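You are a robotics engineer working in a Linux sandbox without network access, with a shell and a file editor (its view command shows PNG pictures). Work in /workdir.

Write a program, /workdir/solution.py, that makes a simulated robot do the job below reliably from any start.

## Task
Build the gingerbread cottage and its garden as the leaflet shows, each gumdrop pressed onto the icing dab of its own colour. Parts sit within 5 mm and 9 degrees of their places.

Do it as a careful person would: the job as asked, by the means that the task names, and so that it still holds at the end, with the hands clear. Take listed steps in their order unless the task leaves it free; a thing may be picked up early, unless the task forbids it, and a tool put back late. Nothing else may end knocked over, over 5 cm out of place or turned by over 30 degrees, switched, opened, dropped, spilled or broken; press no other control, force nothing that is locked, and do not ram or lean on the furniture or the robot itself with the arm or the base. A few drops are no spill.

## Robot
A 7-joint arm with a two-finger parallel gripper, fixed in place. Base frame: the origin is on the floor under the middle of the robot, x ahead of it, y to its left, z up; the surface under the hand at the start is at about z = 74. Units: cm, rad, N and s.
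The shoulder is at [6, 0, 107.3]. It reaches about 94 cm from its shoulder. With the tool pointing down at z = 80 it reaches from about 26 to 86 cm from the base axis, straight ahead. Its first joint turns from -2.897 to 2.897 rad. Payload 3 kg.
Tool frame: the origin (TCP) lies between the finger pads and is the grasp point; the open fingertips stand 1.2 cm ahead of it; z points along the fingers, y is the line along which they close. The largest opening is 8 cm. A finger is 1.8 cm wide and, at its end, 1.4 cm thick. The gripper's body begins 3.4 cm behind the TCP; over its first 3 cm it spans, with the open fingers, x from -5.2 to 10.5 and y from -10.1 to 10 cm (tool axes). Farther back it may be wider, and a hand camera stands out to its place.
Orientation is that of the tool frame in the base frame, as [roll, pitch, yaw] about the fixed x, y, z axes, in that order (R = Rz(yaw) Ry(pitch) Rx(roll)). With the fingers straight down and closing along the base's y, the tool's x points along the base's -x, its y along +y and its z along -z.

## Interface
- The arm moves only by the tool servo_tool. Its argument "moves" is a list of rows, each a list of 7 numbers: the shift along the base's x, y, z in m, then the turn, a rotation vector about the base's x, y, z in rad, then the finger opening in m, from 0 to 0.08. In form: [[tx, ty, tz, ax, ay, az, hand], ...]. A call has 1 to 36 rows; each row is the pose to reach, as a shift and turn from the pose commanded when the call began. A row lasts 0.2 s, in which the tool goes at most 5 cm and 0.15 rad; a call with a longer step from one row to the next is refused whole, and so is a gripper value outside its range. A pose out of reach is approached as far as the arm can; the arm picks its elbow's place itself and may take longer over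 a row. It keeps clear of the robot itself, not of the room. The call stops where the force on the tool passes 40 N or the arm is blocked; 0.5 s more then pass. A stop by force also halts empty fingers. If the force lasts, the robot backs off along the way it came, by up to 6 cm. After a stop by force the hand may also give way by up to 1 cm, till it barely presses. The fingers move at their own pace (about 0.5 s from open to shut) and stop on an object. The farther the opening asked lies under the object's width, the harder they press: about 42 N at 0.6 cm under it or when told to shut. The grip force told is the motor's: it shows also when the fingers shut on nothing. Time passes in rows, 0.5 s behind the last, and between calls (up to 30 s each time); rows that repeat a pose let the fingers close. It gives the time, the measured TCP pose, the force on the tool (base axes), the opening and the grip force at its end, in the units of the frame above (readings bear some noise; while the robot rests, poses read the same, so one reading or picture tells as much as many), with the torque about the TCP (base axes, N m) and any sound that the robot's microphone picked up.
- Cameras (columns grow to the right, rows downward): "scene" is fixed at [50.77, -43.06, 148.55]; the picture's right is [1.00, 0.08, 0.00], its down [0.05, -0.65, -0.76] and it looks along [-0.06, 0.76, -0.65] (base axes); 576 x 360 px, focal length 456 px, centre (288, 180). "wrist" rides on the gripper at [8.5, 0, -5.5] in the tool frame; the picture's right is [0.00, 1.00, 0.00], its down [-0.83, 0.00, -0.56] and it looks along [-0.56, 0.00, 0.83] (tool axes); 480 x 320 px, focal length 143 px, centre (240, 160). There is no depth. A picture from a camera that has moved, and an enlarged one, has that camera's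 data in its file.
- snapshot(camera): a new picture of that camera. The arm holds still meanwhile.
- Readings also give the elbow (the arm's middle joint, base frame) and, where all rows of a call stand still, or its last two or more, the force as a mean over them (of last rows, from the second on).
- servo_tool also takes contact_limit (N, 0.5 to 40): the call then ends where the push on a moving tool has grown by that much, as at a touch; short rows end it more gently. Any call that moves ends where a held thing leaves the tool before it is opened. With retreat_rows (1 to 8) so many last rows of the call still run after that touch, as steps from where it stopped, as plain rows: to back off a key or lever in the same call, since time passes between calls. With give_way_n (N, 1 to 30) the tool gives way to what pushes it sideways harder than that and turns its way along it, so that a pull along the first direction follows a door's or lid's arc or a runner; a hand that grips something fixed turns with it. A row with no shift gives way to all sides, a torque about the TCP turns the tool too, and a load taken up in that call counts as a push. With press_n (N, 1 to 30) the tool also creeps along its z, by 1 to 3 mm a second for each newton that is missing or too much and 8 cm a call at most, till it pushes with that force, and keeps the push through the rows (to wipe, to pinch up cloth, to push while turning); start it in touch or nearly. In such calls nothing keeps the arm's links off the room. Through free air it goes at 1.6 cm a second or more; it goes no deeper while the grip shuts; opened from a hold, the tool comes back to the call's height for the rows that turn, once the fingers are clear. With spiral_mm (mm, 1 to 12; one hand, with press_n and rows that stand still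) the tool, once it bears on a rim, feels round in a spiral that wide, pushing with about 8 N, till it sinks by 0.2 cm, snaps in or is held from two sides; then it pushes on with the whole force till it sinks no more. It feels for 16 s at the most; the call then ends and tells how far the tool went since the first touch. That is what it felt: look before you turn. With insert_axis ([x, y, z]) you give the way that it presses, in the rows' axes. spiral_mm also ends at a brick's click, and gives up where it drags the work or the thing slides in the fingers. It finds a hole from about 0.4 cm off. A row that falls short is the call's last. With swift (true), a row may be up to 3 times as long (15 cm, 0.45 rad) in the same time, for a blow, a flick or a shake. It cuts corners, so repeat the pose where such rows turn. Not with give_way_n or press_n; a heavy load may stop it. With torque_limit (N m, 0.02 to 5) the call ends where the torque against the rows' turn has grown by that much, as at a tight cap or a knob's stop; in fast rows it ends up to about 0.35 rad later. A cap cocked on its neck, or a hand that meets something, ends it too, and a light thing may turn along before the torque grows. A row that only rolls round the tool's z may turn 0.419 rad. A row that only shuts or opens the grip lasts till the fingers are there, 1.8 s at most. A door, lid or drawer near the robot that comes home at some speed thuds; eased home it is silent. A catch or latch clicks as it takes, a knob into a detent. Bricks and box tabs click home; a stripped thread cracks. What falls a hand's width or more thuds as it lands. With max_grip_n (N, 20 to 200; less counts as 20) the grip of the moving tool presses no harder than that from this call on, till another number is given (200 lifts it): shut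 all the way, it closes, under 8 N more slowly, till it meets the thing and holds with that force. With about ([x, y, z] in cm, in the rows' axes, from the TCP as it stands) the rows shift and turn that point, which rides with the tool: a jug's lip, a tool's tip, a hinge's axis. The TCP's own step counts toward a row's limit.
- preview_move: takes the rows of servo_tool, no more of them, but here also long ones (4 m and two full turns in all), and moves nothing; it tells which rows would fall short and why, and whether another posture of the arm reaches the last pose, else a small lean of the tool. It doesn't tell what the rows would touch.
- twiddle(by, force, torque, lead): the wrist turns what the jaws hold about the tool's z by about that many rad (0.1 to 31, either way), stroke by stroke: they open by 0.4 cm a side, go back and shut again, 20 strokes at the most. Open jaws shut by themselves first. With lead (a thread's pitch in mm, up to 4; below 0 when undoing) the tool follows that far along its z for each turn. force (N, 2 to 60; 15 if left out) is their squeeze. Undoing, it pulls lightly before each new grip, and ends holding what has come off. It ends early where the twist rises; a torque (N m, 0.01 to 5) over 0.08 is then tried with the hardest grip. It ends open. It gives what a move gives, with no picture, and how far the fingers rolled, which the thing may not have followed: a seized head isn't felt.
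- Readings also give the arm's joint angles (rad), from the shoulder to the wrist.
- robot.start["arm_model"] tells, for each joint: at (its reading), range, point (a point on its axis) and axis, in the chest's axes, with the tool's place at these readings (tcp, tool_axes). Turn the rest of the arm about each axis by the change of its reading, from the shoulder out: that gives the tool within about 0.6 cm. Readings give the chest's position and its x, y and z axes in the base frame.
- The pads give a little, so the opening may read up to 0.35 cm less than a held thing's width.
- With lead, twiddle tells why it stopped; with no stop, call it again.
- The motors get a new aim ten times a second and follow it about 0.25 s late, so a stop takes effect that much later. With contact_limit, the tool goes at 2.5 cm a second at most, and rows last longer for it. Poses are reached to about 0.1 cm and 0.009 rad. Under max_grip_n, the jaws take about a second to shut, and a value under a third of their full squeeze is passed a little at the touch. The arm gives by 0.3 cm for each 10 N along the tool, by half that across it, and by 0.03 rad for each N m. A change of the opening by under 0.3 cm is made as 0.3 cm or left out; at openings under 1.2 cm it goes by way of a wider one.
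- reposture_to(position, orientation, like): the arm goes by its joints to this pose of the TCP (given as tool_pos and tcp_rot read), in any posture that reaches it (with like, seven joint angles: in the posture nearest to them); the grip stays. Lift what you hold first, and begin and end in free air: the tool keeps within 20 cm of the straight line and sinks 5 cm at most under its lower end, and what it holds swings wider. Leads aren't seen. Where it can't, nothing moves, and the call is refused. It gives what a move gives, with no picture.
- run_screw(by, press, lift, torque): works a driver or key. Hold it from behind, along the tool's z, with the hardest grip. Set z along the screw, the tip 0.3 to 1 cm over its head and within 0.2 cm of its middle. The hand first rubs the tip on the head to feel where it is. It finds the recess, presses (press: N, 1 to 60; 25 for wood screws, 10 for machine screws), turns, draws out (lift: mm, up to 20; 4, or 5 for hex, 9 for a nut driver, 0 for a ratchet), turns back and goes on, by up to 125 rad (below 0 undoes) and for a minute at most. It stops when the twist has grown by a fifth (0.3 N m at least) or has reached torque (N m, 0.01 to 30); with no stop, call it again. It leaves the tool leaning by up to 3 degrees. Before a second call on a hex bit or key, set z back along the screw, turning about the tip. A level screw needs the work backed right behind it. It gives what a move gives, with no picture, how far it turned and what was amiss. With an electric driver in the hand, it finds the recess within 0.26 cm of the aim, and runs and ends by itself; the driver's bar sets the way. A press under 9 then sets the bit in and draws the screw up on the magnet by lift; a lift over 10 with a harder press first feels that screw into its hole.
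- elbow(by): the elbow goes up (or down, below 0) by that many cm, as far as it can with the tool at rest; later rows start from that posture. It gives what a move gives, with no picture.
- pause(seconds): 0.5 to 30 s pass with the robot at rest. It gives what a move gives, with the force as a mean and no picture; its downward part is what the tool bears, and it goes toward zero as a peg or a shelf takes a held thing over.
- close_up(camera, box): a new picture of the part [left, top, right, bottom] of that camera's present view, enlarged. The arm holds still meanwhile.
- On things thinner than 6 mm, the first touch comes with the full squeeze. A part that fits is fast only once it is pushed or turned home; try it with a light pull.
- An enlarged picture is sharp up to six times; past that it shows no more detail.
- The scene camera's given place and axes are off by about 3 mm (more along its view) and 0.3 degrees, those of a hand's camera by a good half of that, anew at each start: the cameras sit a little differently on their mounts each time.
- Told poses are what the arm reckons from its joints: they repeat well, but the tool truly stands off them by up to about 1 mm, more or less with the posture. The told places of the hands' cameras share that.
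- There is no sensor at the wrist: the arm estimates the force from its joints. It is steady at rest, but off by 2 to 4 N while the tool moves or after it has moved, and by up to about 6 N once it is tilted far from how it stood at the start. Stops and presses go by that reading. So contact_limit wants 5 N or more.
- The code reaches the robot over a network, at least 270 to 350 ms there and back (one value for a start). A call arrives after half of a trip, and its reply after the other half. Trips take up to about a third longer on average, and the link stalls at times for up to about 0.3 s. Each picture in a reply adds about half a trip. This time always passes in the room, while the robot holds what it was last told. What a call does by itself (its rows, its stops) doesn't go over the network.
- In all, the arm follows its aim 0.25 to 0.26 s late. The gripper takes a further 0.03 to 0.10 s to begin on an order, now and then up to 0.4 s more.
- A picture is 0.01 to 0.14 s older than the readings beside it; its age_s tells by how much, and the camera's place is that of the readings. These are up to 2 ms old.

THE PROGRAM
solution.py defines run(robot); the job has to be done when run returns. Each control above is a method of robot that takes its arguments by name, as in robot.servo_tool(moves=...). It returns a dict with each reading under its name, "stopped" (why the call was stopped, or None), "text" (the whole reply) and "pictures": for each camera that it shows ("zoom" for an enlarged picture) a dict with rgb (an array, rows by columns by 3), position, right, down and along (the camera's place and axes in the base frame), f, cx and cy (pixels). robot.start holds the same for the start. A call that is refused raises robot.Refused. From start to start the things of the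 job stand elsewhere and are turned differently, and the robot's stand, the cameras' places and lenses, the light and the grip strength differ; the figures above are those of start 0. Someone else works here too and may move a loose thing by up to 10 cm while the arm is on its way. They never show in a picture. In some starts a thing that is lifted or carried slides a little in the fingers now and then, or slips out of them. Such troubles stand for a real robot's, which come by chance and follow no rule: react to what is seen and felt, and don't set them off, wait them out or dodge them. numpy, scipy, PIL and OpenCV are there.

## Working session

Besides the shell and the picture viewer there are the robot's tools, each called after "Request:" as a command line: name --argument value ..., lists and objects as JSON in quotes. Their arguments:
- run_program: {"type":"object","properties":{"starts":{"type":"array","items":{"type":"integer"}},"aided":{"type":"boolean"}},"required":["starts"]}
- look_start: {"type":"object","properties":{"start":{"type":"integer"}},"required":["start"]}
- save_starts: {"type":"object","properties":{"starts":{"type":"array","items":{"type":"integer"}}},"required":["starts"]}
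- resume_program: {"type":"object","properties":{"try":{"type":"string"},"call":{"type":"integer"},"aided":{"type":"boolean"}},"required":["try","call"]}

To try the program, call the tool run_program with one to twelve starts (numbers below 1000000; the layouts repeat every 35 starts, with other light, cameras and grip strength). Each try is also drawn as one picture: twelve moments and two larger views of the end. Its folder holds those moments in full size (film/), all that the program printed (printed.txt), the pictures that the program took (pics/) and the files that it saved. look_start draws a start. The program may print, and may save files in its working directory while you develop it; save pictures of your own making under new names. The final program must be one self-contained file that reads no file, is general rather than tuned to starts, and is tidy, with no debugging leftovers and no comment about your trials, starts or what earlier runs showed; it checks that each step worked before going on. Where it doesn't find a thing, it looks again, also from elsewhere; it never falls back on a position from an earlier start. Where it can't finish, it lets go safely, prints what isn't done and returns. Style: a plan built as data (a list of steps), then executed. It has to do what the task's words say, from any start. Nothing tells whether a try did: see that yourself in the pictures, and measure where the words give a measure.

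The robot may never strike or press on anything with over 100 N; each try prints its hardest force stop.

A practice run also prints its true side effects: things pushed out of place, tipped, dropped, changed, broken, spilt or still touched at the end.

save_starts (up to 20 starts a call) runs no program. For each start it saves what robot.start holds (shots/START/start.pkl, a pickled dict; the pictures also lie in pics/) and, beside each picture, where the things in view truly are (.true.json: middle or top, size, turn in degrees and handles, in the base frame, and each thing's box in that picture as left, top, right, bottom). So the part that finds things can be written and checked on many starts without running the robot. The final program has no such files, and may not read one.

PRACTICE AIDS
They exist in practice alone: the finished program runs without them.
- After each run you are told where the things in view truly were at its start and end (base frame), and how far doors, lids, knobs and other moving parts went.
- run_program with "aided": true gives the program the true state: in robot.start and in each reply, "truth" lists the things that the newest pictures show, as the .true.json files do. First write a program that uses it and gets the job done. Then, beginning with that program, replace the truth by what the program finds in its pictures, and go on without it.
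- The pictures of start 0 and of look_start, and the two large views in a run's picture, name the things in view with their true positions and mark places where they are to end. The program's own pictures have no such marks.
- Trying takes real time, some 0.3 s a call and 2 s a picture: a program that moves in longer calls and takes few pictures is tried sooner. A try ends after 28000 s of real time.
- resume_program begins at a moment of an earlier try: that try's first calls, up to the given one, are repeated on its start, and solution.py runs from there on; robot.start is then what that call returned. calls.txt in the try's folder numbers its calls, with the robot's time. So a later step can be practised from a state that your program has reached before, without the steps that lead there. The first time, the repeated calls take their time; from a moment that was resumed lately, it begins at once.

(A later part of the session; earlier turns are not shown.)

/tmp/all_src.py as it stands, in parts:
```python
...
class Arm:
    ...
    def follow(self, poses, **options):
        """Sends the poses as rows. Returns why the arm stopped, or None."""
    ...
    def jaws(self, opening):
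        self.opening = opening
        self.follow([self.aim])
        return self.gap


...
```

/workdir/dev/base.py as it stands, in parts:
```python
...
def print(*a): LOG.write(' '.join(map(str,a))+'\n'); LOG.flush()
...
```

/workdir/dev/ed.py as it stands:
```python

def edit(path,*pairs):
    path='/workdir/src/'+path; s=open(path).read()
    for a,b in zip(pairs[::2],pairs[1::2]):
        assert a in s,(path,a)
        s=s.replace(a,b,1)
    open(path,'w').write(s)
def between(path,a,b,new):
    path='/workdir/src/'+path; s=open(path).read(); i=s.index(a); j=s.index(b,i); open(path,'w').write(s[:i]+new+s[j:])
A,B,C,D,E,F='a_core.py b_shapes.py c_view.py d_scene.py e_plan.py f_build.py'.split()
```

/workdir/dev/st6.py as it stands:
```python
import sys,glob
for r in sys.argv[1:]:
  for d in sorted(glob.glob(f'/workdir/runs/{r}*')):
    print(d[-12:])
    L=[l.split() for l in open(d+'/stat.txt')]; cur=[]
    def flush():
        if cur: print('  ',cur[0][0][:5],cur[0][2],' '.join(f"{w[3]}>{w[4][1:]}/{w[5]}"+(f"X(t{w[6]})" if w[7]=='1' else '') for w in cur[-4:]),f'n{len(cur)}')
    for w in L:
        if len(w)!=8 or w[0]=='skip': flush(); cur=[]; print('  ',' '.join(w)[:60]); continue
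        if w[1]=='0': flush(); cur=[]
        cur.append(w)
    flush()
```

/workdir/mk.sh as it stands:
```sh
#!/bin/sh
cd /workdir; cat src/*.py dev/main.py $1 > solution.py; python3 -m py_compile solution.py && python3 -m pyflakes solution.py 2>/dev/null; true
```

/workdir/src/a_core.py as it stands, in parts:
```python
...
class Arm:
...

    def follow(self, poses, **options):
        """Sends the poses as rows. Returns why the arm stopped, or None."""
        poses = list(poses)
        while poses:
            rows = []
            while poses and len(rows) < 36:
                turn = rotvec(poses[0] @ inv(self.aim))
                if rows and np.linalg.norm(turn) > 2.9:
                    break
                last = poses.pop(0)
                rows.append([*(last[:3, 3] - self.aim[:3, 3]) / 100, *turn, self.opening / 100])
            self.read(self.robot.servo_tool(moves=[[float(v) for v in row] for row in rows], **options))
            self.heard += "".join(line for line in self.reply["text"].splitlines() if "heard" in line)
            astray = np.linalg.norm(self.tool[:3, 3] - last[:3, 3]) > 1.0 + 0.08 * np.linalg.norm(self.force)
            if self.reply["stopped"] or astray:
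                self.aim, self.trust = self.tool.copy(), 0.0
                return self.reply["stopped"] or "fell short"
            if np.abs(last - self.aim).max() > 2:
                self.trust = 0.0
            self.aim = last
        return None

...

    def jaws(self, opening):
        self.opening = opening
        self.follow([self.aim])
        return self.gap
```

```bash
cd /workdir && cat src/d_scene.py
```

```text
# ------------------------------------------------------------------ what is where

FULL_TURN = np.arange(45) * 2 * np.pi / 45
# how a thing is searched for: its yaws, pixels per cm, and the slack of its fit (shifts and turns, in its own axes)
SEARCH = {
    "board": (FULL_TURN, 1.6, [0.5, 0.5, 0.02, 0.001, 0.001, 0.04]),
    "rack": (FULL_TURN, 2.0, [0.5, 0.5, 0.02, 0.001, 0.001, 0.04]),
    "roof": (FULL_TURN[:23], 3.0, [0.5, 0.5, 0.2, 0.02, 0.02, 0.05]),
    "wafer": (FULL_TURN[:23], 3.5, [0.5, 0.5, 0.3, 0.001, 0.03, 0.05]),
    "gumdrop": ([0.0], 5.0, [0.5, 0.5, 0.3, 0.001, 0.001, 0.001]),
}
LEVELS = {"board": TABLE + 2, "rack": TABLE}
IN_RACK = [0.4, 0.2, 0.03, 0.03, 0.004, 0.02]


class Thing:
    """A thing with its pose, which rides with its carrier: the rack that it stands in, or the board."""

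    def __init__(self, name, carrier=None, local=None):
        self.name, self.kind, self.shape = name, name.split()[-1], SHAPES[name]
        self.carrier, self.local = carrier, local
        self.on_edge = any(name == part for content in RACKS.values() for part, _ in content)
        self.step = None  # the one that has placed it

    @property
    def T(self):
        if self.carrier is None:
            return self.local
        return None if self.carrier.T is None else self.carrier.T @ self.local

    @T.setter
    def T(self, T):
        self.local = T if self.carrier is None else inv(self.carrier.T) @ T

    @property
    def cloud(self):
        return apply(self.T, self.shape.cloud)


def box_round(point, half, height=0.0):
    return point + np.array(list(itertools.product((-half, half), (-half, half), (-height, height))))


def clearance(tool, boxes, cloud):
    """How far each of the boxes, given in the tool's frame, is from the cloud and the table."""
    local = apply(inv(tool), cloud)
    local = local[((local > boxes[:, 0::2].min(0) - 3) & (local < boxes[:, 1::2].max(0) + 3)).all(1), None]
    beyond = np.maximum(boxes[:, 0::2] - local, local - boxes[:, 1::2])
    distance = np.linalg.norm(np.maximum(beyond, 0), axis=2) + np.minimum(beyond.max(2), 0)
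    lowest = np.minimum(boxes[:, 0::2] * tool[2, :3], boxes[:, 1::2] * tool[2, :3]).sum(1) + tool[2, 3]
    return np.minimum(distance.min(0, initial=3.0), lowest - TABLE)


class Scene:
    """Knows the things on the table, finds them and moves the hand about between them."""

    def __init__(self, robot):
        self.arm = Arm(robot)
        self.camera = Camera(self.arm)
        self.board, self.leaflet = Thing("board"), Thing("leaflet")
        self.things = [self.board, self.leaflet]
        for name, content in RACKS.items():
            rack = Thing(name)
            self.things += [rack] + [Thing(part, rack, shift(0, y, 0.8)) for part, y in content]
        self.things += [Thing(name) for name in ("roof", "roof", "wafer", *(colour + " gumdrop" for colour in DABS))]
        self.held, self.hold = None, np.eye(4)

    def others(self, *without):
        return [thing for thing in self.things if thing.T is not None and thing is not self.held and thing not in without]

    def obstacles(self, *without):
        return np.concatenate([np.zeros((0, 3))] + [thing.cloud for thing in self.others(*without)])

    def blockers(self, thing):
        """The prisms that may hide a part of the thing from the camera."""
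        near = self.arm.aim[:3, 3] if thing is self.held else thing.T[:3, 3]
        prisms = [prism for other in self.others(thing) if np.linalg.norm((other.T[:3, 3] - near)[:2]) < 28
                  for prism in other.shape.placed(other.T) if prism.high - prism.low > 0.02]
        if self.held not in (None, thing):
            prisms += self.held.shape.placed(self.arm.aim @ self.hold)
        return prisms

    def boxes(self):
        """The hand with what it holds."""
        boxes = hand_boxes(self.arm.gap)
        if self.held:
            cloud = apply(self.hold, self.held.shape.cloud)
            boxes = np.r_[boxes, [np.c_[cloud.min(0), cloud.max(0)].ravel()]]
        return boxes

    def route(self, goal):
        """Poses up, across and down to the goal, high enough to pass over everything and within reach."""
        arm, cloud, boxes, routes = self.arm, self.obstacles(), self.boxes(), []
        joints = arm.solve(goal)
        for rise, inward in itertools.product(np.arange(0, 41, 2), (0, 4, 9)):
            height = min(arm.aim[2, 3], goal[2, 3]) + rise
            start, end = (shift(z=max(0, height - T[2, 3])) @ T for T in (arm.aim, goal))
            way = arm.arc(start, end, joints, inward)
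            if rise == 40 or all(clearance(T, boxes, cloud).min() > 2.5 for T in [start, way[-1], *way]):
                routes.append(arm.line(arm.aim, start, 2.5) + [start] + way + arm.line(end, goal, 2.5))
                if all(arm.solve(T) is not None for T in way[1:-1:2]):
                    return routes[-1]
                if len(routes) == 6:
                    break
        return routes[0]

    def untwist(self):
        """Goes by the joints to a plain posture higher up, if one of the ways there keeps clear of everything."""
        arm, cloud, boxes, options = self.arm, self.obstacles(), self.boxes(), []
        upright = shift(*arm.aim[:3, 3]) @ hand_down(arm.stance(arm.aim)[2])
        for height, T in itertools.product((25, 32, 39), (arm.aim, upright)):
            T = shift(z=max(0, TABLE + height - T[2, 3])) @ T
            joints = arm.solve(T)
            if joints is not None and abs(joints[2]) < 0.4 and abs(joints[4]) < 1.0:
                way = [arm.forward(arm.joints + share * (joints - arm.joints))[0] for share in np.linspace(0, 1, 25)]
                options.append((min(clearance(tool, boxes, cloud).min() for tool in way), T, joints))
        room, T, joints = max(options, key=lambda option: option[0], default=(0, None, None))
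        self.note("untwist", room, arm.joints, joints)
        if room > 1.5:
            with contextlib.suppress(arm.robot.Refused):
                arm.reposture(T, joints)

    def travel(self, goal):
        arm, stop = self.arm, None
        for _ in range(3):
            if stop or (arm.twisted() and not self.held):
                arm.move(shift(z=np.clip(TABLE + 20 - arm.aim[2, 3], 0, 6)) @ arm.aim, step=2.0)
                self.untwist()
            stop = arm.follow(self.route(goal))
            if stop != "fell short":
                break
            self.note("short", arm.joints, (arm.tool - goal)[:3, 3])
        if stop:
            raise Trouble(f"the arm was stopped on its way ({stop})")

    def viewpoints(self, point, height, slant=0.0, facing=None):
        """Poses from which the camera looks at the point, the handiest first, each from another side."""
        arm, cloud, boxes, found = self.arm, self.obstacles(), self.boxes(), []
        headings = arm.azimuth(point) + np.arange(4) * np.pi / 2 if facing is None else facing
        for heading in headings:
            for tilt, more, extra in ((-0.3, 0, 0), (-0.3, 0, 6), (0, 0.3, 0), (0.2, 0.5, 0), (-0.6, -0.3, 0), (0, 0.4, 8)):
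                eye = point + (height + extra) * (UP - np.tan(slant + more) * rot(z=heading)[:3, 0])
                T = shift(*eye) @ hand_down(heading, tilt + 0.7 * slant) @ shift(*-MOUNT[:3, 3])
                q = arm.solve(T)
                if slant + more < 1 and q is not None and q[3] > 1.0 and clearance(T, boxes, cloud).min() > 2.5:
                    found.append((abs(q[6] - arm.joints[6]) + 5 * abs(more) + 0.1 * extra, T))
                    break
        return [T for _, T in sorted(found, key=lambda pair: pair[0])]

    def spot(self, thing, view, near, radius):
        """Searches the picture for the thing, with all that it carries. Returns a score and the pose."""
        yaws, scale, _ = SEARCH[thing.kind]
        prisms = thing.shape.prisms + [prism for other in self.things if other.carrier is thing and other is not self.held
                                       for prism in other.shape.placed(other.local)]
        taken = [(other.T, other.shape.high[:2] + min(thing.shape.high[:2]) / 2) for other in self.others(thing)
                 if other.kind in ("board", "rack") or other.name == thing.name]
        return search(view, prisms, np.r_[near[:2], LEVELS.get(thing.kind, TABLE)], radius, yaws, scale, taken)

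    def refit(self, thing, views, reach, slack=None, enough=0.5):
        """Fits the thing's pose to the pictures. Returns whether it is there."""
        slack = SEARCH[thing.kind][2] if slack is None else slack
        T = shift(*thing.T[:2, 3], LEVELS[thing.kind]) @ rot(z=yaw_of(thing.T)) if thing.kind in LEVELS else thing.T
        T, share = fit(views, thing.shape, T, slack, reach, self.blockers(thing))
        self.note("refit", thing.name, share, (inv(thing.T) @ T)[:3, 3], rotvec(inv(thing.T) @ T))
        if share > enough:
            thing.T = T
        return share > enough

    def turn_right_way(self, rack, view):
        """A rack looks the same either way round, so the outlines of the biscuits in it decide."""
        def agreement(T):
            rack.T = T
            return sum(fit([view], part.shape, part.T, IN_RACK, 0.5, self.blockers(part))[1]
                       for part in self.others() if part.carrier is rack)

        rack.T = max((rack.T, rack.T @ rot(z=np.pi)), key=agreement)

    def sweep(self, azimuth, offsets):
        """Pictures from high up, at these angles round the shoulder."""
        for offset in offsets:
            point = self.arm.polar(azimuth + offset, 60, TABLE)
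            self.travel(shift(*point + 42 * UP) @ hand_down(azimuth + offset + np.pi / 2, -0.3) @ shift(*-MOUNT[:3, 3]))
            yield self.camera.shoot(apply(shift(*point) @ rot(z=azimuth + offset), box_round(0, 1) * [32, 20, 0]))

    def survey(self):
        """Finds the board, where the fixed camera points or else anywhere in reach, and then all the rest."""
        arm, fixed = self.arm, self.arm.robot.start["pictures"]["scene"]
        focus = np.array(fixed["position"]) + np.array(fixed["along"]) * (TABLE - fixed["position"][2]) / fixed["along"][2]
        arm.move(shift(z=max(0, TABLE + 32 - arm.aim[2, 3])) @ arm.aim)
        for view in self.sweep(arm.azimuth(focus), (0, -0.4, 0.4, 0.8, -0.8, -1.2)):
            palest = view.rgb.min(2)
            self.camera.balance(view, view.rgb[palest >= np.percentile(palest, 97)])
            score, T = self.spot(self.board, view, view.eye, 26)
            if score > 0.33:
                self.board.T = T
                if self.refit(self.board, [view], 1.0):
                    break
        else:
            raise Trouble("the cake board isn't in sight")
        icing = apply(self.board.T, np.mgrid[-13:13.1, -10:10.1, 0:1].reshape(3, -1).T)
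        self.camera.balance(view, view.sample(view.project(icing)[None])[0])
        calibrated, views = self.camera.calibrate(), []
        for view in self.sweep(arm.azimuth(self.board.T[:3, 3]), (-0.7, -0.35, 0, 0.35, 0.7)):
            views.append(view)
            calibrated = calibrated or self.camera.calibrate()
        self.find_leaflet()
        for thing in self.things[2:]:
            if thing.carrier is None:
                score, T = max((self.spot(thing, view, view.eye, 32) for view in views), key=lambda pair: pair[0])
                thing.T = T if score > 0.4 else None
                self.note("survey", thing.name, score, T[:3, 3])

    def find_leaflet(self):
        """The leaflet stands behind the board and is only in the way; its foot tells where."""
        arm, middle = self.arm, self.board.T[:3, 3]
        azimuth = arm.azimuth(middle)
        near = arm.polar(azimuth, arm.radius(middle) + 24, TABLE)
        self.travel(shift(*arm.polar(azimuth, arm.radius(middle) - 5, TABLE + 36)) @ hand_down(azimuth, -0.1))
        view = self.camera.shoot(box_round(near, 34))
        foot = Prism("paper", rectangle(-21, 21, 0, 4), -0.3, 0, self.leaflet.shape.prisms[0].frame)
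        score, T = search(view, [foot], near, 12, azimuth - np.pi / 2 + np.arange(-5, 6) * 0.14, 1.5)
        self.note("leaflet", score, T[:3, 3], self.camera.white, self.camera.amend[:3, 3])
        if score > 0.25:
            self.leaflet.T = T
            self.refit(self.leaflet, [view], 2.0, [2, 2, 0.05, 0.003, 0.003, 0.1])

    def locate(self, thing):
        """Finds a thing on the table afresh: where it last was, from two sides, then all over. Returns the picture."""
        for wide in (False, True):
            if wide:
                views = self.sweep(self.arm.azimuth(self.board.T[:3, 3]), (0.9, 0.55, 0.2, -0.15, -0.5, -0.85))
                score, T = max((self.spot(thing, view, view.eye, 34) for view in views), key=lambda pair: pair[0])
                thing.T = T if score > 0.3 else None
            if thing.T is None:
                continue
            near, size = thing.T[:3, 3], max(thing.shape.high[:2])
            for viewpoint in self.viewpoints(near, 22 + size)[:2]:
                self.travel(viewpoint)
                view = self.camera.shoot(box_round(near, 8 + size / 2))
                score, T = self.spot(thing, view, near, 12)
                self.note("spot", thing.name, score, T[:3, 3] - near)
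                if score > 0.4:
                    thing.T = T
                    if self.refit(thing, [view], 0.7):
                        if thing.kind == "rack":
                            self.turn_right_way(thing, view)
                        return view
        raise Trouble(f"the {thing.name} isn't in sight")

    def examine(self, thing):
        """Measures a part that should stand in its rack or on the board, a biscuit by its face. Returns the picture."""
        middle, expected, blockers = apply(thing.T, thing.shape.middle), thing.T, self.blockers(thing)
        marks = apply(expected, thing.shape.marks[:, 0] + 0.1 * unit(thing.shape.marks[:, 2:].sum(1)))

        def hidden(T):
            return np.any([prism.hides((T @ MOUNT)[:3, 3], marks) for prism in blockers], 0).mean().round(1)

        if thing.on_edge:
            viewpoints = self.viewpoints(middle, 19, 0.65, yaw_of(expected) + np.pi / 2 + np.array([0, np.pi, 0.5, np.pi - 0.5]))
            slack, starts = [0.5, 0.1, 0.4, 0.04, 0.08, 0.03], [shift(), shift(z=1), shift(1.3), shift(-1.3)]
            starts += [shift(-2 * tilt, 0, 0.5) @ rot(y=tilt) for tilt in (0.2, -0.2, 0.4, -0.4)]
        else:
            viewpoints = self.viewpoints(middle, 19, 0.65) if thing.kind == "gumdrop" else self.viewpoints(middle, 22)
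            slack, starts = [0.6, 0.6, 0.15, 0.03, 0.05, 0.08], [shift(), shift(1.2), shift(-1.2), shift(y=1.2), shift(y=-1.2)]
        for viewpoint in sorted(viewpoints, key=hidden)[:2]:
            self.travel(viewpoint)
            view = self.camera.shoot(np.r_[thing.cloud, box_round(middle, 5, 3)])
            self.refit(thing.carrier, [view], 0.4, [0.1, 0.1, 0.02, 0.001, 0.001, 0.003])
            blockers, best = self.blockers(thing), (None, 0.6)
            for start in starts:
                best = max(best, fit([view], thing.shape, thing.T @ start, slack, 0.9, blockers), key=lambda pair: pair[1])
                if best[1] > 0.8:
                    break
            if best[0] is not None:
                self.note("examine", best[1], (inv(thing.T) @ best[0])[:3, 3], rotvec(inv(thing.T) @ best[0]))
                thing.T = best[0]
                return view
        raise Trouble(f"the {thing.name} isn't where it should be")
```

```bash
cd /workdir && cp -r src /tmp/src_129 && cat > /tmp/e.py <<'EOF'
import sys; sys.path.insert(0,'dev')
from ed import *
edit(A,'''    def follow(self, poses, **options):
        """Sends the poses as rows. Returns why the arm stopped, or None."""
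        poses = list(poses)
''','''    def follow(self, poses, openings=(), **options):
        """Sends the poses as rows. Returns why the arm stopped, or None."""
        poses, openings = list(poses), itertools.chain(openings, itertools.repeat(self.opening))
''','*turn, self.opening / 100])','*turn, next(openings) / 100])',
'''    def jaws(self, opening):
        self.opening = opening
        self.follow([self.aim])
        return self.gap''','''    def jaws(self, *openings):
        """Asks for these openings one right after the other, and keeps to the last."""
        self.opening = openings[-1]
        self.follow([self.aim] * len(openings), openings)''')
EOF
python3 /tmp/e.py; grep -n "jaws(" src/*.py | grep -v "^src/f_build"; cat > /tmp/x.py <<'EOF'
def CLOSE(arm,o): arm.jaws(o['a'],o['b'])
LIST=['a.42,b.49,k1']*9; REPS=6; PARTS=('wall','window gable','doorway gable')
LIST=['a.42,b.49,k1,n8','a.42,b.49,n22']
EOF
./mk.sh "dev/x_weak.py /tmp/x.py"
```

```text
src/a_core.py:222:    def jaws(self, *openings):
src/c_view.py:263:        gap = self.arm.jaws(3.0)
```

Request:
run_program --starts '[182,185,146,135]' --aided true

```text
start 182: the program ran to its end; ended at 11 s after 4 calls; force stops 0; side effects: none; picture: runs/130_start182/film.png
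truly, at the start (base frame, cm): iced cake board middle [42.8, 43.3, 75.1], turned -51.0 degrees; gingerbread side wall middle [24.8, 60.1, 78.2], turned 39.0 degrees; doorway gable middle [20.1, 66.0, 79.7], turned 39.0 degrees; gingerbread roof panel middle [-1.6, 68.9, 75.0], turned -123.0 degrees; gingerbread fence middle [67.7, 30.5, 76.9], turned 41.0 degrees; gingerbread side wall middle [27.2, 57.1, 78.2], turned 39.0 degrees; window gable middle [22.4, 63.0, 79.7], turned 39.0 degrees; gingerbread roof panel middle [13.4, 79.7, 75.0], turned -24.0 degrees; gingerbread fence middle [70.1, 27.8, 76.9], turned 41.0 degrees; forked tree half middle [77.2, 19.6, 78.8], turned 41.0 degrees; pointed tree half middle [74.8, 22.4, 79.1], turned 41.0 degrees; red gingerbread door middle [72.5, 25.1, 77.3], turned 41.0 degrees; wafer roll middle [77.1, 8.7, 74.7], turned 158.0 degrees; red gumdrop middle [69.1, 3.1, 75.0], turned -178.0 degrees; yellow gumdrop middle [37.1, 25.6, 75.0], turned -160.0 degrees; green gumdrop middle [56.9, 13.6, 75.5], turned -89.0 degrees
truly, at the end (base frame, cm): iced cake board middle [42.8, 43.3, 75.1], turned -51.0 degrees; gingerbread side wall middle [24.8, 60.1, 78.2], turned 39.0 degrees; doorway gable middle [20.1, 66.0, 79.7], turned 39.0 degrees; gingerbread roof panel middle [-1.6, 68.9, 75.0], turned -123.0 degrees; gingerbread fence middle [67.7, 30.5, 76.9], turned 41.0 degrees; gingerbread side wall middle [27.2, 57.1, 78.2], turned 39.0 degrees; window gable middle [22.4, 63.0, 79.7], turned 39.0 degrees; gingerbread roof panel middle [13.4, 79.7, 75.0], turned -24.0 degrees; gingerbread fence middle [70.1, 27.8, 76.9], turned 41.0 degrees; forked tree half middle [77.2, 19.6, 78.8], turned 41.0 degrees; pointed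 tree half middle [74.8, 22.4, 79.1], turned 41.0 degrees; red gingerbread door middle [72.5, 25.1, 77.3], turned 41.0 degrees; wafer roll middle [77.1, 8.7, 74.7], turned 158.0 degrees; red gumdrop middle [69.1, 3.1, 75.0], turned -178.0 degrees; yellow gumdrop middle [37.1, 25.6, 75.0], turned -160.0 degrees; green gumdrop middle [56.9, 13.6, 75.5], turned -89.0 degrees

start 185: the program ran to its end; ended at 12 s after 6 calls; force stops 0; side effects: none; picture: runs/130_start185/film.png
truly, at the start (base frame, cm): iced cake board middle [52.9, -3.9, 75.1], turned 15.0 degrees; gingerbread side wall middle [65.4, 21.4, 78.2], turned 11.0 degrees; doorway gable middle [63.9, 28.8, 79.7], turned 11.0 degrees; gingerbread roof panel middle [47.5, 44.9, 75.0], turned 154.0 degrees; gingerbread fence middle [62.9, -31.6, 76.9], turned 5.0 degrees; gingerbread side wall middle [66.1, 17.7, 78.2], turned 11.0 degrees; window gable middle [64.6, 25.1, 79.7], turned 11.0 degrees; gingerbread roof panel middle [44.7, 24.3, 75.0], turned -116.0 degrees; gingerbread fence middle [63.2, -35.2, 76.9], turned 5.0 degrees; forked tree half middle [64.0, -45.9, 78.8], turned 5.0 degrees; pointed tree half middle [63.8, -42.3, 79.1], turned 5.0 degrees; red gingerbread door middle [63.5, -38.7, 77.3], turned 5.0 degrees; wafer roll middle [39.2, -29.3, 74.7], turned -167.0 degrees; red gumdrop middle [51.2, -26.9, 75.5], turned -154.0 degrees; yellow gumdrop middle [77.1, -31.1, 75.0], turned -33.0 degrees; green gumdrop middle [72.3, -24.5, 75.0], turned 178.0 degrees
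truly, at the end (base frame, cm): iced cake board middle [52.9, -3.9, 75.1], turned 15.0 degrees; gingerbread side wall middle [65.4, 21.4, 78.2], turned 11.0 degrees; doorway gable middle [63.9, 28.8, 79.7], turned 11.0 degrees; gingerbread roof panel middle [47.5, 44.9, 75.0], turned 154.0 degrees; gingerbread fence middle [62.9, -31.6, 76.9], turned 5.0 degrees; gingerbread side wall middle [66.1, 17.7, 78.2], turned 11.0 degrees; window gable middle [64.6, 25.1, 79.7], turned 11.0 degrees; gingerbread roof panel middle [44.7, 24.3, 75.0], turned -116.0 degrees; gingerbread fence middle [63.2, -35.2, 76.9], turned 5.0 degrees; forked tree half middle [64.0, -45.9, 78.8], turned 5.0 degrees; pointed tree half middle [63.8, -42.3, 79.1], turned 5.0 degrees; red gingerbread door middle [63.5, -38.7, 77.3], turned 5.0 degrees; wafer roll middle [39.2, -29.3, 74.7], turned -167.0 degrees; red gumdrop middle [51.2, -26.9, 75.5], turned -154.0 degrees; yellow gumdrop middle [77.1, -31.1, 75.0], turned -33.0 degrees; green gumdrop middle [72.3, -24.5, 75.0], turned 178.0 degrees

start 146: the program ran to its end; ended at 13 s after 6 calls; force stops 0; side effects: none; picture: runs/130_start146/film.png
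truly, at the start (base frame, cm): iced cake board middle [70.0, 0.0, 75.1], turned -90.0 degrees; gingerbread side wall middle [74.9, 25.5, 78.2], turned -2.0 degrees; doorway gable middle [75.1, 33.1, 79.7], turned -2.0 degrees; gingerbread roof panel middle [57.9, 25.5, 75.0], turned -130.0 degrees; gingerbread fence middle [77.9, -20.6, 76.9], turned -3.0 degrees; gingerbread side wall middle [74.8, 21.7, 78.2], turned -2.0 degrees; window gable middle [75.0, 29.3, 79.7], turned -2.0 degrees; gingerbread roof panel middle [61.5, 51.3, 75.0], turned 39.0 degrees; gingerbread fence middle [77.7, -24.2, 76.9], turned -3.0 degrees; forked tree half middle [77.2, -35.0, 78.8], turned -3.0 degrees; pointed tree half middle [77.4, -31.4, 79.1], turned -3.0 degrees; red gingerbread door middle [77.6, -27.8, 77.3], turned -3.0 degrees; wafer roll middle [58.7, -18.9, 74.7], turned 99.0 degrees; red gumdrop middle [62.9, -30.2, 75.5], turned -71.0 degrees; yellow gumdrop middle [61.5, -39.4, 75.5], turned -123.0 degrees; green gumdrop middle [69.7, -24.8, 75.5], turned -116.0 degrees
truly, at the end (base frame, cm): iced cake board middle [70.0, 0.0, 75.1], turned -90.0 degrees; gingerbread side wall middle [74.9, 25.5, 78.2], turned -2.0 degrees; doorway gable middle [75.1, 33.1, 79.7], turned -2.0 degrees; gingerbread roof panel middle [57.9, 25.5, 75.0], turned -130.0 degrees; gingerbread fence middle [77.9, -20.6, 76.9], turned -3.0 degrees; gingerbread side wall middle [74.8, 21.7, 78.2], turned -2.0 degrees; window gable middle [75.0, 29.3, 79.7], turned -2.0 degrees; gingerbread roof panel middle [61.5, 51.3, 75.0], turned 39.0 degrees; gingerbread fence middle [77.7, -24.2, 76.9], turned -3.0 degrees; forked tree half middle [77.2, -35.0, 78.8], turned -3.0 degrees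; pointed tree half middle [77.4, -31.4, 79.1], turned -3.0 degrees; red gingerbread door middle [77.6, -27.8, 77.3], turned -3.0 degrees; wafer roll middle [58.7, -18.9, 74.7], turned 99.0 degrees; red gumdrop middle [62.9, -30.2, 75.5], turned -71.0 degrees; yellow gumdrop middle [61.5, -39.4, 75.5], turned -123.0 degrees; green gumdrop middle [69.7, -24.8, 75.5], turned -116.0 degrees

start 135: the program ran to its end; ended at 11 s after 4 calls; force stops 0; side effects: none; picture: runs/130_start135/film.png
truly, at the start (base frame, cm): iced cake board middle [49.8, 37.0, 75.1], turned -43.0 degrees; gingerbread side wall middle [34.1, 58.1, 78.2], turned 55.0 degrees; doorway gable middle [27.8, 62.4, 79.7], turned 55.0 degrees; gingerbread roof panel middle [19.0, 40.9, 75.0], turned 47.0 degrees; gingerbread fence middle [73.9, 27.3, 76.9], turned 22.0 degrees; gingerbread side wall middle [37.2, 55.9, 78.2], turned 55.0 degrees; window gable middle [30.9, 60.2, 79.7], turned 55.0 degrees; gingerbread roof panel middle [8.4, 54.9, 75.0], turned 110.0 degrees; gingerbread fence middle [75.3, 24.0, 76.9], turned 22.0 degrees; forked tree half middle [79.3, 14.0, 78.8], turned 22.0 degrees; pointed tree half middle [78.0, 17.3, 79.1], turned 22.0 degrees; red gingerbread door middle [76.6, 20.7, 77.3], turned 22.0 degrees; wafer roll middle [41.6, 16.1, 74.7], turned -6.0 degrees; red gumdrop middle [81.0, 4.3, 75.0], turned -13.0 degrees; yellow gumdrop middle [60.4, -2.7, 75.0], turned 173.0 degrees; green gumdrop middle [60.3, 21.7, 75.0], turned -101.0 degrees
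truly, at the end (base frame, cm): iced cake board middle [49.8, 37.0, 75.1], turned -43.0 degrees; gingerbread side wall middle [34.1, 58.1, 78.2], turned 55.0 degrees; doorway gable middle [27.8, 62.4, 79.7], turned 55.0 degrees; gingerbread roof panel middle [19.0, 40.9, 75.0], turned 47.0 degrees; gingerbread fence middle [73.9, 27.3, 76.9], turned 22.0 degrees; gingerbread side wall middle [37.2, 55.9, 78.2], turned 55.0 degrees; window gable middle [30.9, 60.2, 79.7], turned 55.0 degrees; gingerbread roof panel middle [8.4, 54.9, 75.0], turned 110.0 degrees; gingerbread fence middle [75.3, 24.0, 76.9], turned 22.0 degrees; forked tree half middle [79.3, 14.0, 78.8], turned 22.0 degrees; pointed tree half middle [78.0, 17.3, 79.1], turned 22.0 degrees; red gingerbread door middle [76.6, 20.7, 77.3], turned 22.0 degrees; wafer roll middle [41.6, 16.1, 74.7], turned -6.0 degrees; red gumdrop middle [81.0, 4.3, 75.0], turned -13.0 degrees; yellow gumdrop middle [60.4, -2.7, 75.0], turned 173.0 degrees; green gumdrop middle [60.3, 21.7, 75.0], turned -101.0 degrees
```

```bash
cd /workdir && sed -n 255,270p src/c_view.py; cat > /tmp/e.py <<'EOF'
import sys; sys.path.insert(0,'dev')
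from ed import *
edit(A,'''        self.follow([self.aim] * len(openings), openings)''','''        self.follow([self.aim] * len(openings), openings)
        return self.gap''')
EOF
python3 /tmp/e.py; ./mk.sh "dev/x_weak.py /tmp/x.py"
```

```text
    def balance(self, view, whites):
        """Takes these colours of the picture as white, in it and from now on."""
        tint = np.median(whites, 0)
        view.rgb /= tint
        self.white = self.white * tint

    def calibrate(self):
        """Finds how the camera sits on its mount from where it sees the finger pads."""
        gap = self.arm.jaws(3.0)
        view = self.shoot(apply(self.arm.aim, 1.2 * pads(gap).cloud))
        view.hand = view.hand[2:]
        numbers, share = adjust([view], pads(gap), lambda x, _: view.told @ inv(pose(x[:3], x[3:])) @ inv(MOUNT),
                                [0.15] * 3 + [0.002] * 3, 0.4)
        if share > 0.5:
            self.amend = pose(numbers[:3], numbers[3:])
        return share > 0.5
```

Request:
run_program --starts '[182,185,146]' --aided true

```text
start 182: the program ran to its end; ended at 230 s after 147 calls; force stops 0; side effects: none; picture: runs/131_start182/film.png
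truly, at the start (base frame, cm): iced cake board middle [42.8, 43.3, 75.1], turned -51.0 degrees; gingerbread side wall middle [24.8, 60.1, 78.2], turned 39.0 degrees; doorway gable middle [20.1, 66.0, 79.7], turned 39.0 degrees; gingerbread roof panel middle [-1.6, 68.9, 75.0], turned -123.0 degrees; gingerbread fence middle [67.7, 30.5, 76.9], turned 41.0 degrees; gingerbread side wall middle [27.2, 57.1, 78.2], turned 39.0 degrees; window gable middle [22.4, 63.0, 79.7], turned 39.0 degrees; gingerbread roof panel middle [13.4, 79.7, 75.0], turned -24.0 degrees; gingerbread fence middle [70.1, 27.8, 76.9], turned 41.0 degrees; forked tree half middle [77.2, 19.6, 78.8], turned 41.0 degrees; pointed tree half middle [74.8, 22.4, 79.1], turned 41.0 degrees; red gingerbread door middle [72.5, 25.1, 77.3], turned 41.0 degrees; wafer roll middle [77.1, 8.7, 74.7], turned 158.0 degrees; red gumdrop middle [69.1, 3.1, 75.0], turned -178.0 degrees; yellow gumdrop middle [37.1, 25.6, 75.0], turned -160.0 degrees; green gumdrop middle [56.9, 13.6, 75.5], turned -89.0 degrees
truly, at the end (base frame, cm): iced cake board middle [42.8, 43.3, 75.1], turned -51.0 degrees; gingerbread side wall middle [24.8, 60.1, 78.2], turned 39.0 degrees; doorway gable middle [20.0, 66.0, 79.7], turned 39.0 degrees; gingerbread roof panel middle [-1.6, 68.9, 75.0], turned -123.0 degrees; gingerbread fence middle [67.7, 30.5, 76.9], turned 41.0 degrees; gingerbread side wall middle [27.1, 57.1, 78.2], turned 39.0 degrees; window gable middle [22.4, 63.1, 79.7], turned 39.0 degrees; gingerbread roof panel middle [13.4, 79.7, 75.0], turned -24.0 degrees; gingerbread fence middle [70.1, 27.8, 76.9], turned 41.0 degrees; forked tree half middle [77.2, 19.6, 78.8], turned 41.0 degrees; pointed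 tree half middle [74.8, 22.4, 79.1], turned 41.0 degrees; red gingerbread door middle [72.5, 25.1, 77.3], turned 41.0 degrees; wafer roll middle [77.1, 8.7, 74.7], turned 158.0 degrees; red gumdrop middle [69.1, 3.1, 75.0], turned -178.0 degrees; yellow gumdrop middle [37.1, 25.6, 75.0], turned -160.0 degrees; green gumdrop middle [56.9, 13.6, 75.5], turned -89.0 degrees

start 185: the program ran to its end; ended at 247 s after 150 calls; force stops 0; side effects: none; picture: runs/131_start185/film.png
truly, at the start (base frame, cm): iced cake board middle [52.9, -3.9, 75.1], turned 15.0 degrees; gingerbread side wall middle [65.4, 21.4, 78.2], turned 11.0 degrees; doorway gable middle [63.9, 28.8, 79.7], turned 11.0 degrees; gingerbread roof panel middle [47.5, 44.9, 75.0], turned 154.0 degrees; gingerbread fence middle [62.9, -31.6, 76.9], turned 5.0 degrees; gingerbread side wall middle [66.1, 17.7, 78.2], turned 11.0 degrees; window gable middle [64.6, 25.1, 79.7], turned 11.0 degrees; gingerbread roof panel middle [44.7, 24.3, 75.0], turned -116.0 degrees; gingerbread fence middle [63.2, -35.2, 76.9], turned 5.0 degrees; forked tree half middle [64.0, -45.9, 78.8], turned 5.0 degrees; pointed tree half middle [63.8, -42.3, 79.1], turned 5.0 degrees; red gingerbread door middle [63.5, -38.7, 77.3], turned 5.0 degrees; wafer roll middle [39.2, -29.3, 74.7], turned -167.0 degrees; red gumdrop middle [51.2, -26.9, 75.5], turned -154.0 degrees; yellow gumdrop middle [77.1, -31.1, 75.0], turned -33.0 degrees; green gumdrop middle [72.3, -24.5, 75.0], turned 178.0 degrees
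truly, at the end (base frame, cm): iced cake board middle [52.9, -3.9, 75.1], turned 15.0 degrees; gingerbread side wall middle [65.4, 21.4, 78.2], turned 11.0 degrees; doorway gable middle [63.9, 28.8, 79.7], turned 11.0 degrees; gingerbread roof panel middle [47.5, 44.9, 75.0], turned 154.0 degrees; gingerbread fence middle [62.9, -31.6, 76.9], turned 5.0 degrees; gingerbread side wall middle [66.1, 17.6, 78.2], turned 11.0 degrees; window gable middle [64.6, 25.1, 79.7], turned 11.0 degrees; gingerbread roof panel middle [44.7, 24.3, 75.0], turned -116.0 degrees; gingerbread fence middle [63.2, -35.2, 76.9], turned 5.0 degrees; forked tree half middle [64.0, -45.9, 78.8], turned 5.0 degrees; pointed tree half middle [63.8, -42.3, 79.1], turned 5.0 degrees; red gingerbread door middle [63.5, -38.7, 77.3], turned 5.0 degrees; wafer roll middle [39.2, -29.3, 74.7], turned -167.0 degrees; red gumdrop middle [51.2, -26.9, 75.5], turned -154.0 degrees; yellow gumdrop middle [77.1, -31.1, 75.0], turned -33.0 degrees; green gumdrop middle [72.3, -24.5, 75.0], turned 178.0 degrees

start 146: the program ran to its end; ended at 255 s after 149 calls; force stops 0; side effects: none; picture: runs/131_start146/film.png
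truly, at the start (base frame, cm): iced cake board middle [70.0, 0.0, 75.1], turned -90.0 degrees; gingerbread side wall middle [74.9, 25.5, 78.2], turned -2.0 degrees; doorway gable middle [75.1, 33.1, 79.7], turned -2.0 degrees; gingerbread roof panel middle [57.9, 25.5, 75.0], turned -130.0 degrees; gingerbread fence middle [77.9, -20.6, 76.9], turned -3.0 degrees; gingerbread side wall middle [74.8, 21.7, 78.2], turned -2.0 degrees; window gable middle [75.0, 29.3, 79.7], turned -2.0 degrees; gingerbread roof panel middle [61.5, 51.3, 75.0], turned 39.0 degrees; gingerbread fence middle [77.7, -24.2, 76.9], turned -3.0 degrees; forked tree half middle [77.2, -35.0, 78.8], turned -3.0 degrees; pointed tree half middle [77.4, -31.4, 79.1], turned -3.0 degrees; red gingerbread door middle [77.6, -27.8, 77.3], turned -3.0 degrees; wafer roll middle [58.7, -18.9, 74.7], turned 99.0 degrees; red gumdrop middle [62.9, -30.2, 75.5], turned -71.0 degrees; yellow gumdrop middle [61.5, -39.4, 75.5], turned -123.0 degrees; green gumdrop middle [69.7, -24.8, 75.5], turned -116.0 degrees
truly, at the end (base frame, cm): iced cake board middle [70.0, 0.0, 75.1], turned -90.0 degrees; gingerbread side wall middle [74.9, 25.5, 78.2], turned -2.0 degrees; doorway gable middle [75.1, 33.1, 79.7], turned -2.0 degrees; gingerbread fence middle [77.9, -20.6, 76.9], turned -3.0 degrees; gingerbread side wall middle [74.7, 21.7, 78.2], turned -2.0 degrees; window gable middle [75.0, 29.3, 79.7], turned -2.0 degrees; gingerbread roof panel middle [61.5, 51.3, 75.0], turned 39.0 degrees; gingerbread fence middle [77.7, -24.2, 76.9], turned -3.0 degrees; forked tree half middle [77.2, -35.0, 78.8], turned -3.0 degrees; pointed tree half middle [77.4, -31.4, 79.1], turned -3.0 degrees; red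 gingerbread door middle [77.6, -27.8, 77.3], turned -3.0 degrees; wafer roll middle [58.7, -18.9, 74.7], turned 99.0 degrees; red gumdrop middle [62.9, -30.2, 75.5], turned -71.0 degrees; yellow gumdrop middle [61.5, -39.4, 75.5], turned -123.0 degrees; green gumdrop middle [69.7, -24.8, 75.5], turned -116.0 degrees; purple gumdrop middle [86.8, -18.9, 75.0], turned -144.0 degrees
```

```bash
cd /workdir && python3 dev/st6.py 131; for d in runs/131*; do awk '{print $6}' $d/stat.txt | tr '\n' ' '; echo; awk '{print $7}' $d/stat.txt | tr '\n' ' '; echo; done
```

```text
131_start146
   wall a.42,b.49,k1,n8 0.99/0.1>.61/5.2 0.99/0.1>.61/5.0 0.99/0.0>.61/5.1 0.99/0.1>.61/5.1 n8
   wall a.42,b.49,n22 0.99/0.0>.61/4.6 0.99/0.1>.61/5.1 0.99/0.0>.61/4.9 0.99/0.0>.61/4.8 n22
131_start182
   wall a.42,b.49,k1,n8 1.0/0.0>.59/8.7 1.0/0.0>.59/8.7 1.0/0.0>.59/8.9 1.0/0.1>.59/8.3 n8
   wall a.42,b.49,n22 1.0/0.2>.59/8.4 1.0/0.0>.59/8.7 1.0/0.1>.59/9.1 1.0/0.1>.59/8.4 n22
131_start185
   wall a.42,b.49,k1,n8 0.99/0.0>.61/6.0 0.99/0.1>.61/5.6 0.99/0.0>.61/5.1 0.99/0.0>.61/5.6 n8
   wall a.42,b.49,n22 0.99/0.0>.61/5.6 0.99/0.1>.61/5.5 0.99/0.1>.61/6.3 0.99/0.0>.61/5.8 n22
4.7 5.4 4.7 4.7 5.2 5.0 5.1 5.1 5.0 4.9 4.9 5.3 5.0 4.9 5.0 4.7 5.2 5.2 4.5 5.2 5.3 4.9 5.2 5.1 4.4 5.0 4.6 5.1 4.9 4.8 
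1.3 1.3 1.5 1.5 1.3 1.6 1.4 1.5 1.4 1.3 1.4 1.4 1.5 1.2 1.5 1.4 1.5 1.5 1.5 1.4 1.2 1.5 1.4 1.4 1.5 1.5 1.5 1.5 1.5 1.5 
8.8 8.4 8.1 8.6 8.7 8.7 8.9 8.3 7.9 8.8 8.5 9.3 8.4 8.7 9.0 8.6 8.0 8.7 8.0 9.1 8.7 8.9 9.0 8.4 8.2 8.5 8.4 8.7 9.1 8.4 
1.4 1.2 1.4 1.4 1.4 1.2 1.4 1.2 1.3 1.4 1.4 1.4 1.4 1.4 1.2 1.4 1.2 1.2 1.3 1.2 1.3 1.4 1.2 1.4 1.4 1.3 1.2 1.1 1.2 1.2 
5.4 5.8 5.8 5.2 6.0 5.6 5.1 5.6 5.2 5.6 5.5 5.7 5.7 5.6 5.7 6.0 5.4 5.7 5.4 6.0 5.3 5.4 6.3 6.2 5.8 4.9 5.6 5.5 6.3 5.8 
1.6 1.4 1.4 1.4 1.5 1.2 1.4 1.4 1.4 1.4 1.4 1.3 1.5 1.4 1.4 1.2 1.4 1.4 1.4 1.4 1.5 1.3 1.4 1.2 1.4 1.5 1.4 1.2 1.4 1.2 
```

```bash
cd /workdir && python3 - <<'EOF'
import glob,collections,re
for d in sorted(glob.glob('runs/114*')+glob.glob('runs/103*')):
    cur=None; out=collections.defaultdict(list)
    for l in open(d+'/log.txt'):
        if '=== STEP' in l: cur=l.split('STEP')[1].split('clock')[0].strip().split()[-1]
        if ' gripped ' in l: w=l.split(); out[cur].append(f'{w[2]}/{w[3]}')
    print(d[-12:],'| wall',*out['wall'][:1],'| roof',*out['roof'],'| wafer',*out['wafer'],'| gum',*out['gumdrop'])
EOF
grep -n "roof\|wafer" src/b_shapes.py
```

```text
103_start168 | wall 0.6/8.4 | roof 1.67/8.3 1.67/8.3 | wafer 1.32/6.5 | gum
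103_start169 | wall 0.59/5.5 | roof 1.68/8.1 1.68/7.3 | wafer 1.33/5.1 | gum 1.96/7.4 2.06/9.6 1.96/6.9 1.96/7.2 1.96/7.2
103_start170 | wall 0.61/7.3 | roof 1.65/11.6 1.65/11.0 1.65/11.9 | wafer 1.31/6.7 | gum 1.92/10.6 1.92/10.4 1.96/11.2 1.96/11.1
103_start171 | wall 0.59/8.7 | roof 1.67/12.8 1.64/12.9 | wafer 1.33/7.0 | gum 1.92/11.3 1.95/11.4 1.95/15.2 1.95/11.9
103_start172 | wall 0.61/6.5 | roof 1.67/10.8 1.67/10.8 | wafer 1.33/6.1 | gum 1.94/9.4 1.94/9.1 1.98/9.7 1.94/8.5 1.98/9.2
103_start173 | wall 0.61/5.1 | roof 1.68/8.1 1.68/7.5 | wafer 1.33/4.4 | gum
103_start174 | wall 0.61/7.7 | roof 1.66/13.0 1.66/12.9 | wafer 1.31/6.9 | gum 1.92/11.2 1.95/12.0 1.95/12.1 1.95/11.7
103_start175 | wall 0.58/7.4 | roof 1.65/7.8 1.65/7.6 | wafer 1.33/6.9 | gum 1.94/11.2 1.97/7.4 1.94/10.8 1.97/7.0
103_start176 | wall 0.61/4.6 | roof 1.68/4.3 1.68/4.9 | wafer 1.36/4.5 | gum 1.94/3.5 1.97/4.6 1.97/4.2 1.97/4.4
103_start177 | wall 0.6/4.6 | roof 1.65/9.1 1.65/8.0 | wafer 1.35/4.5 | gum 1.95/6.3 2.01/9.8 1.95/7.2 1.95/7.6
114_start178 | wall 0.6/6.4 | roof 1.68/6.5 1.68/6.0 | wafer 1.32/5.5 | gum 1.96/4.5 1.96/4.9 2.0/5.8 1.96/5.5
114_start179 | wall 0.6/8.4 | roof 1.66/8.2 1.92/3.9 | wafer | gum
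114_start180 | wall 0.6/7.5 | roof 1.65/7.8 1.65/7.7 | wafer 1.35/5.7 | gum 1.93/10.3 1.95/11.2 1.95/11.1 1.95/10.5
114_start181 | wall 0.61/7.6 | roof | wafer | gum
114_start182 | wall 0.41/0.0 | roof | wafer | gum
114_start183 | wall 0.6/5.8 | roof 1.68/5.7 1.65/6.0 | wafer 1.32/4.9 | gum 1.98/4.6 1.95/4.8 1.98/5.2 1.98/4.6
114_start184 | wall 0.61/4.9 | roof | wafer | gum
114_start185 | wall 0.42/0.1 | roof | wafer | gum
114_start186 | wall 0.6/9.1 | roof 1.65/14.5 1.65/13.4 | wafer 1.32/7.0 | gum 1.93/12.3 1.95/11.9 1.95/13.3 1.93/11.4
114_start187 | wall 0.6/6.9 | roof | wafer | gum
114_start188 | wall 0.6/8.1 | roof 1.68/7.5 1.66/7.6 | wafer 1.33/7.4 | gum 1.98/6.4 1.98/6.0 1.98/6.1 1.98/6.7
114_start189 | wall 0.59/6.6 | roof 1.66/7.0 1.66/6.0 | wafer 1.33/5.0 | gum 1.96/5.0 1.96/4.9 2.0/5.6 2.0/5.7
150:    "roof": Shape([block("biscuit", -4.15, 4.15, -6.4, 6.4, 0, 0.6)]
152:    "wafer": Shape([Prism("wafer", circle(0.7), -6, 6, shift(z=0.7) @ rot(y=np.pi / 2))]),
```

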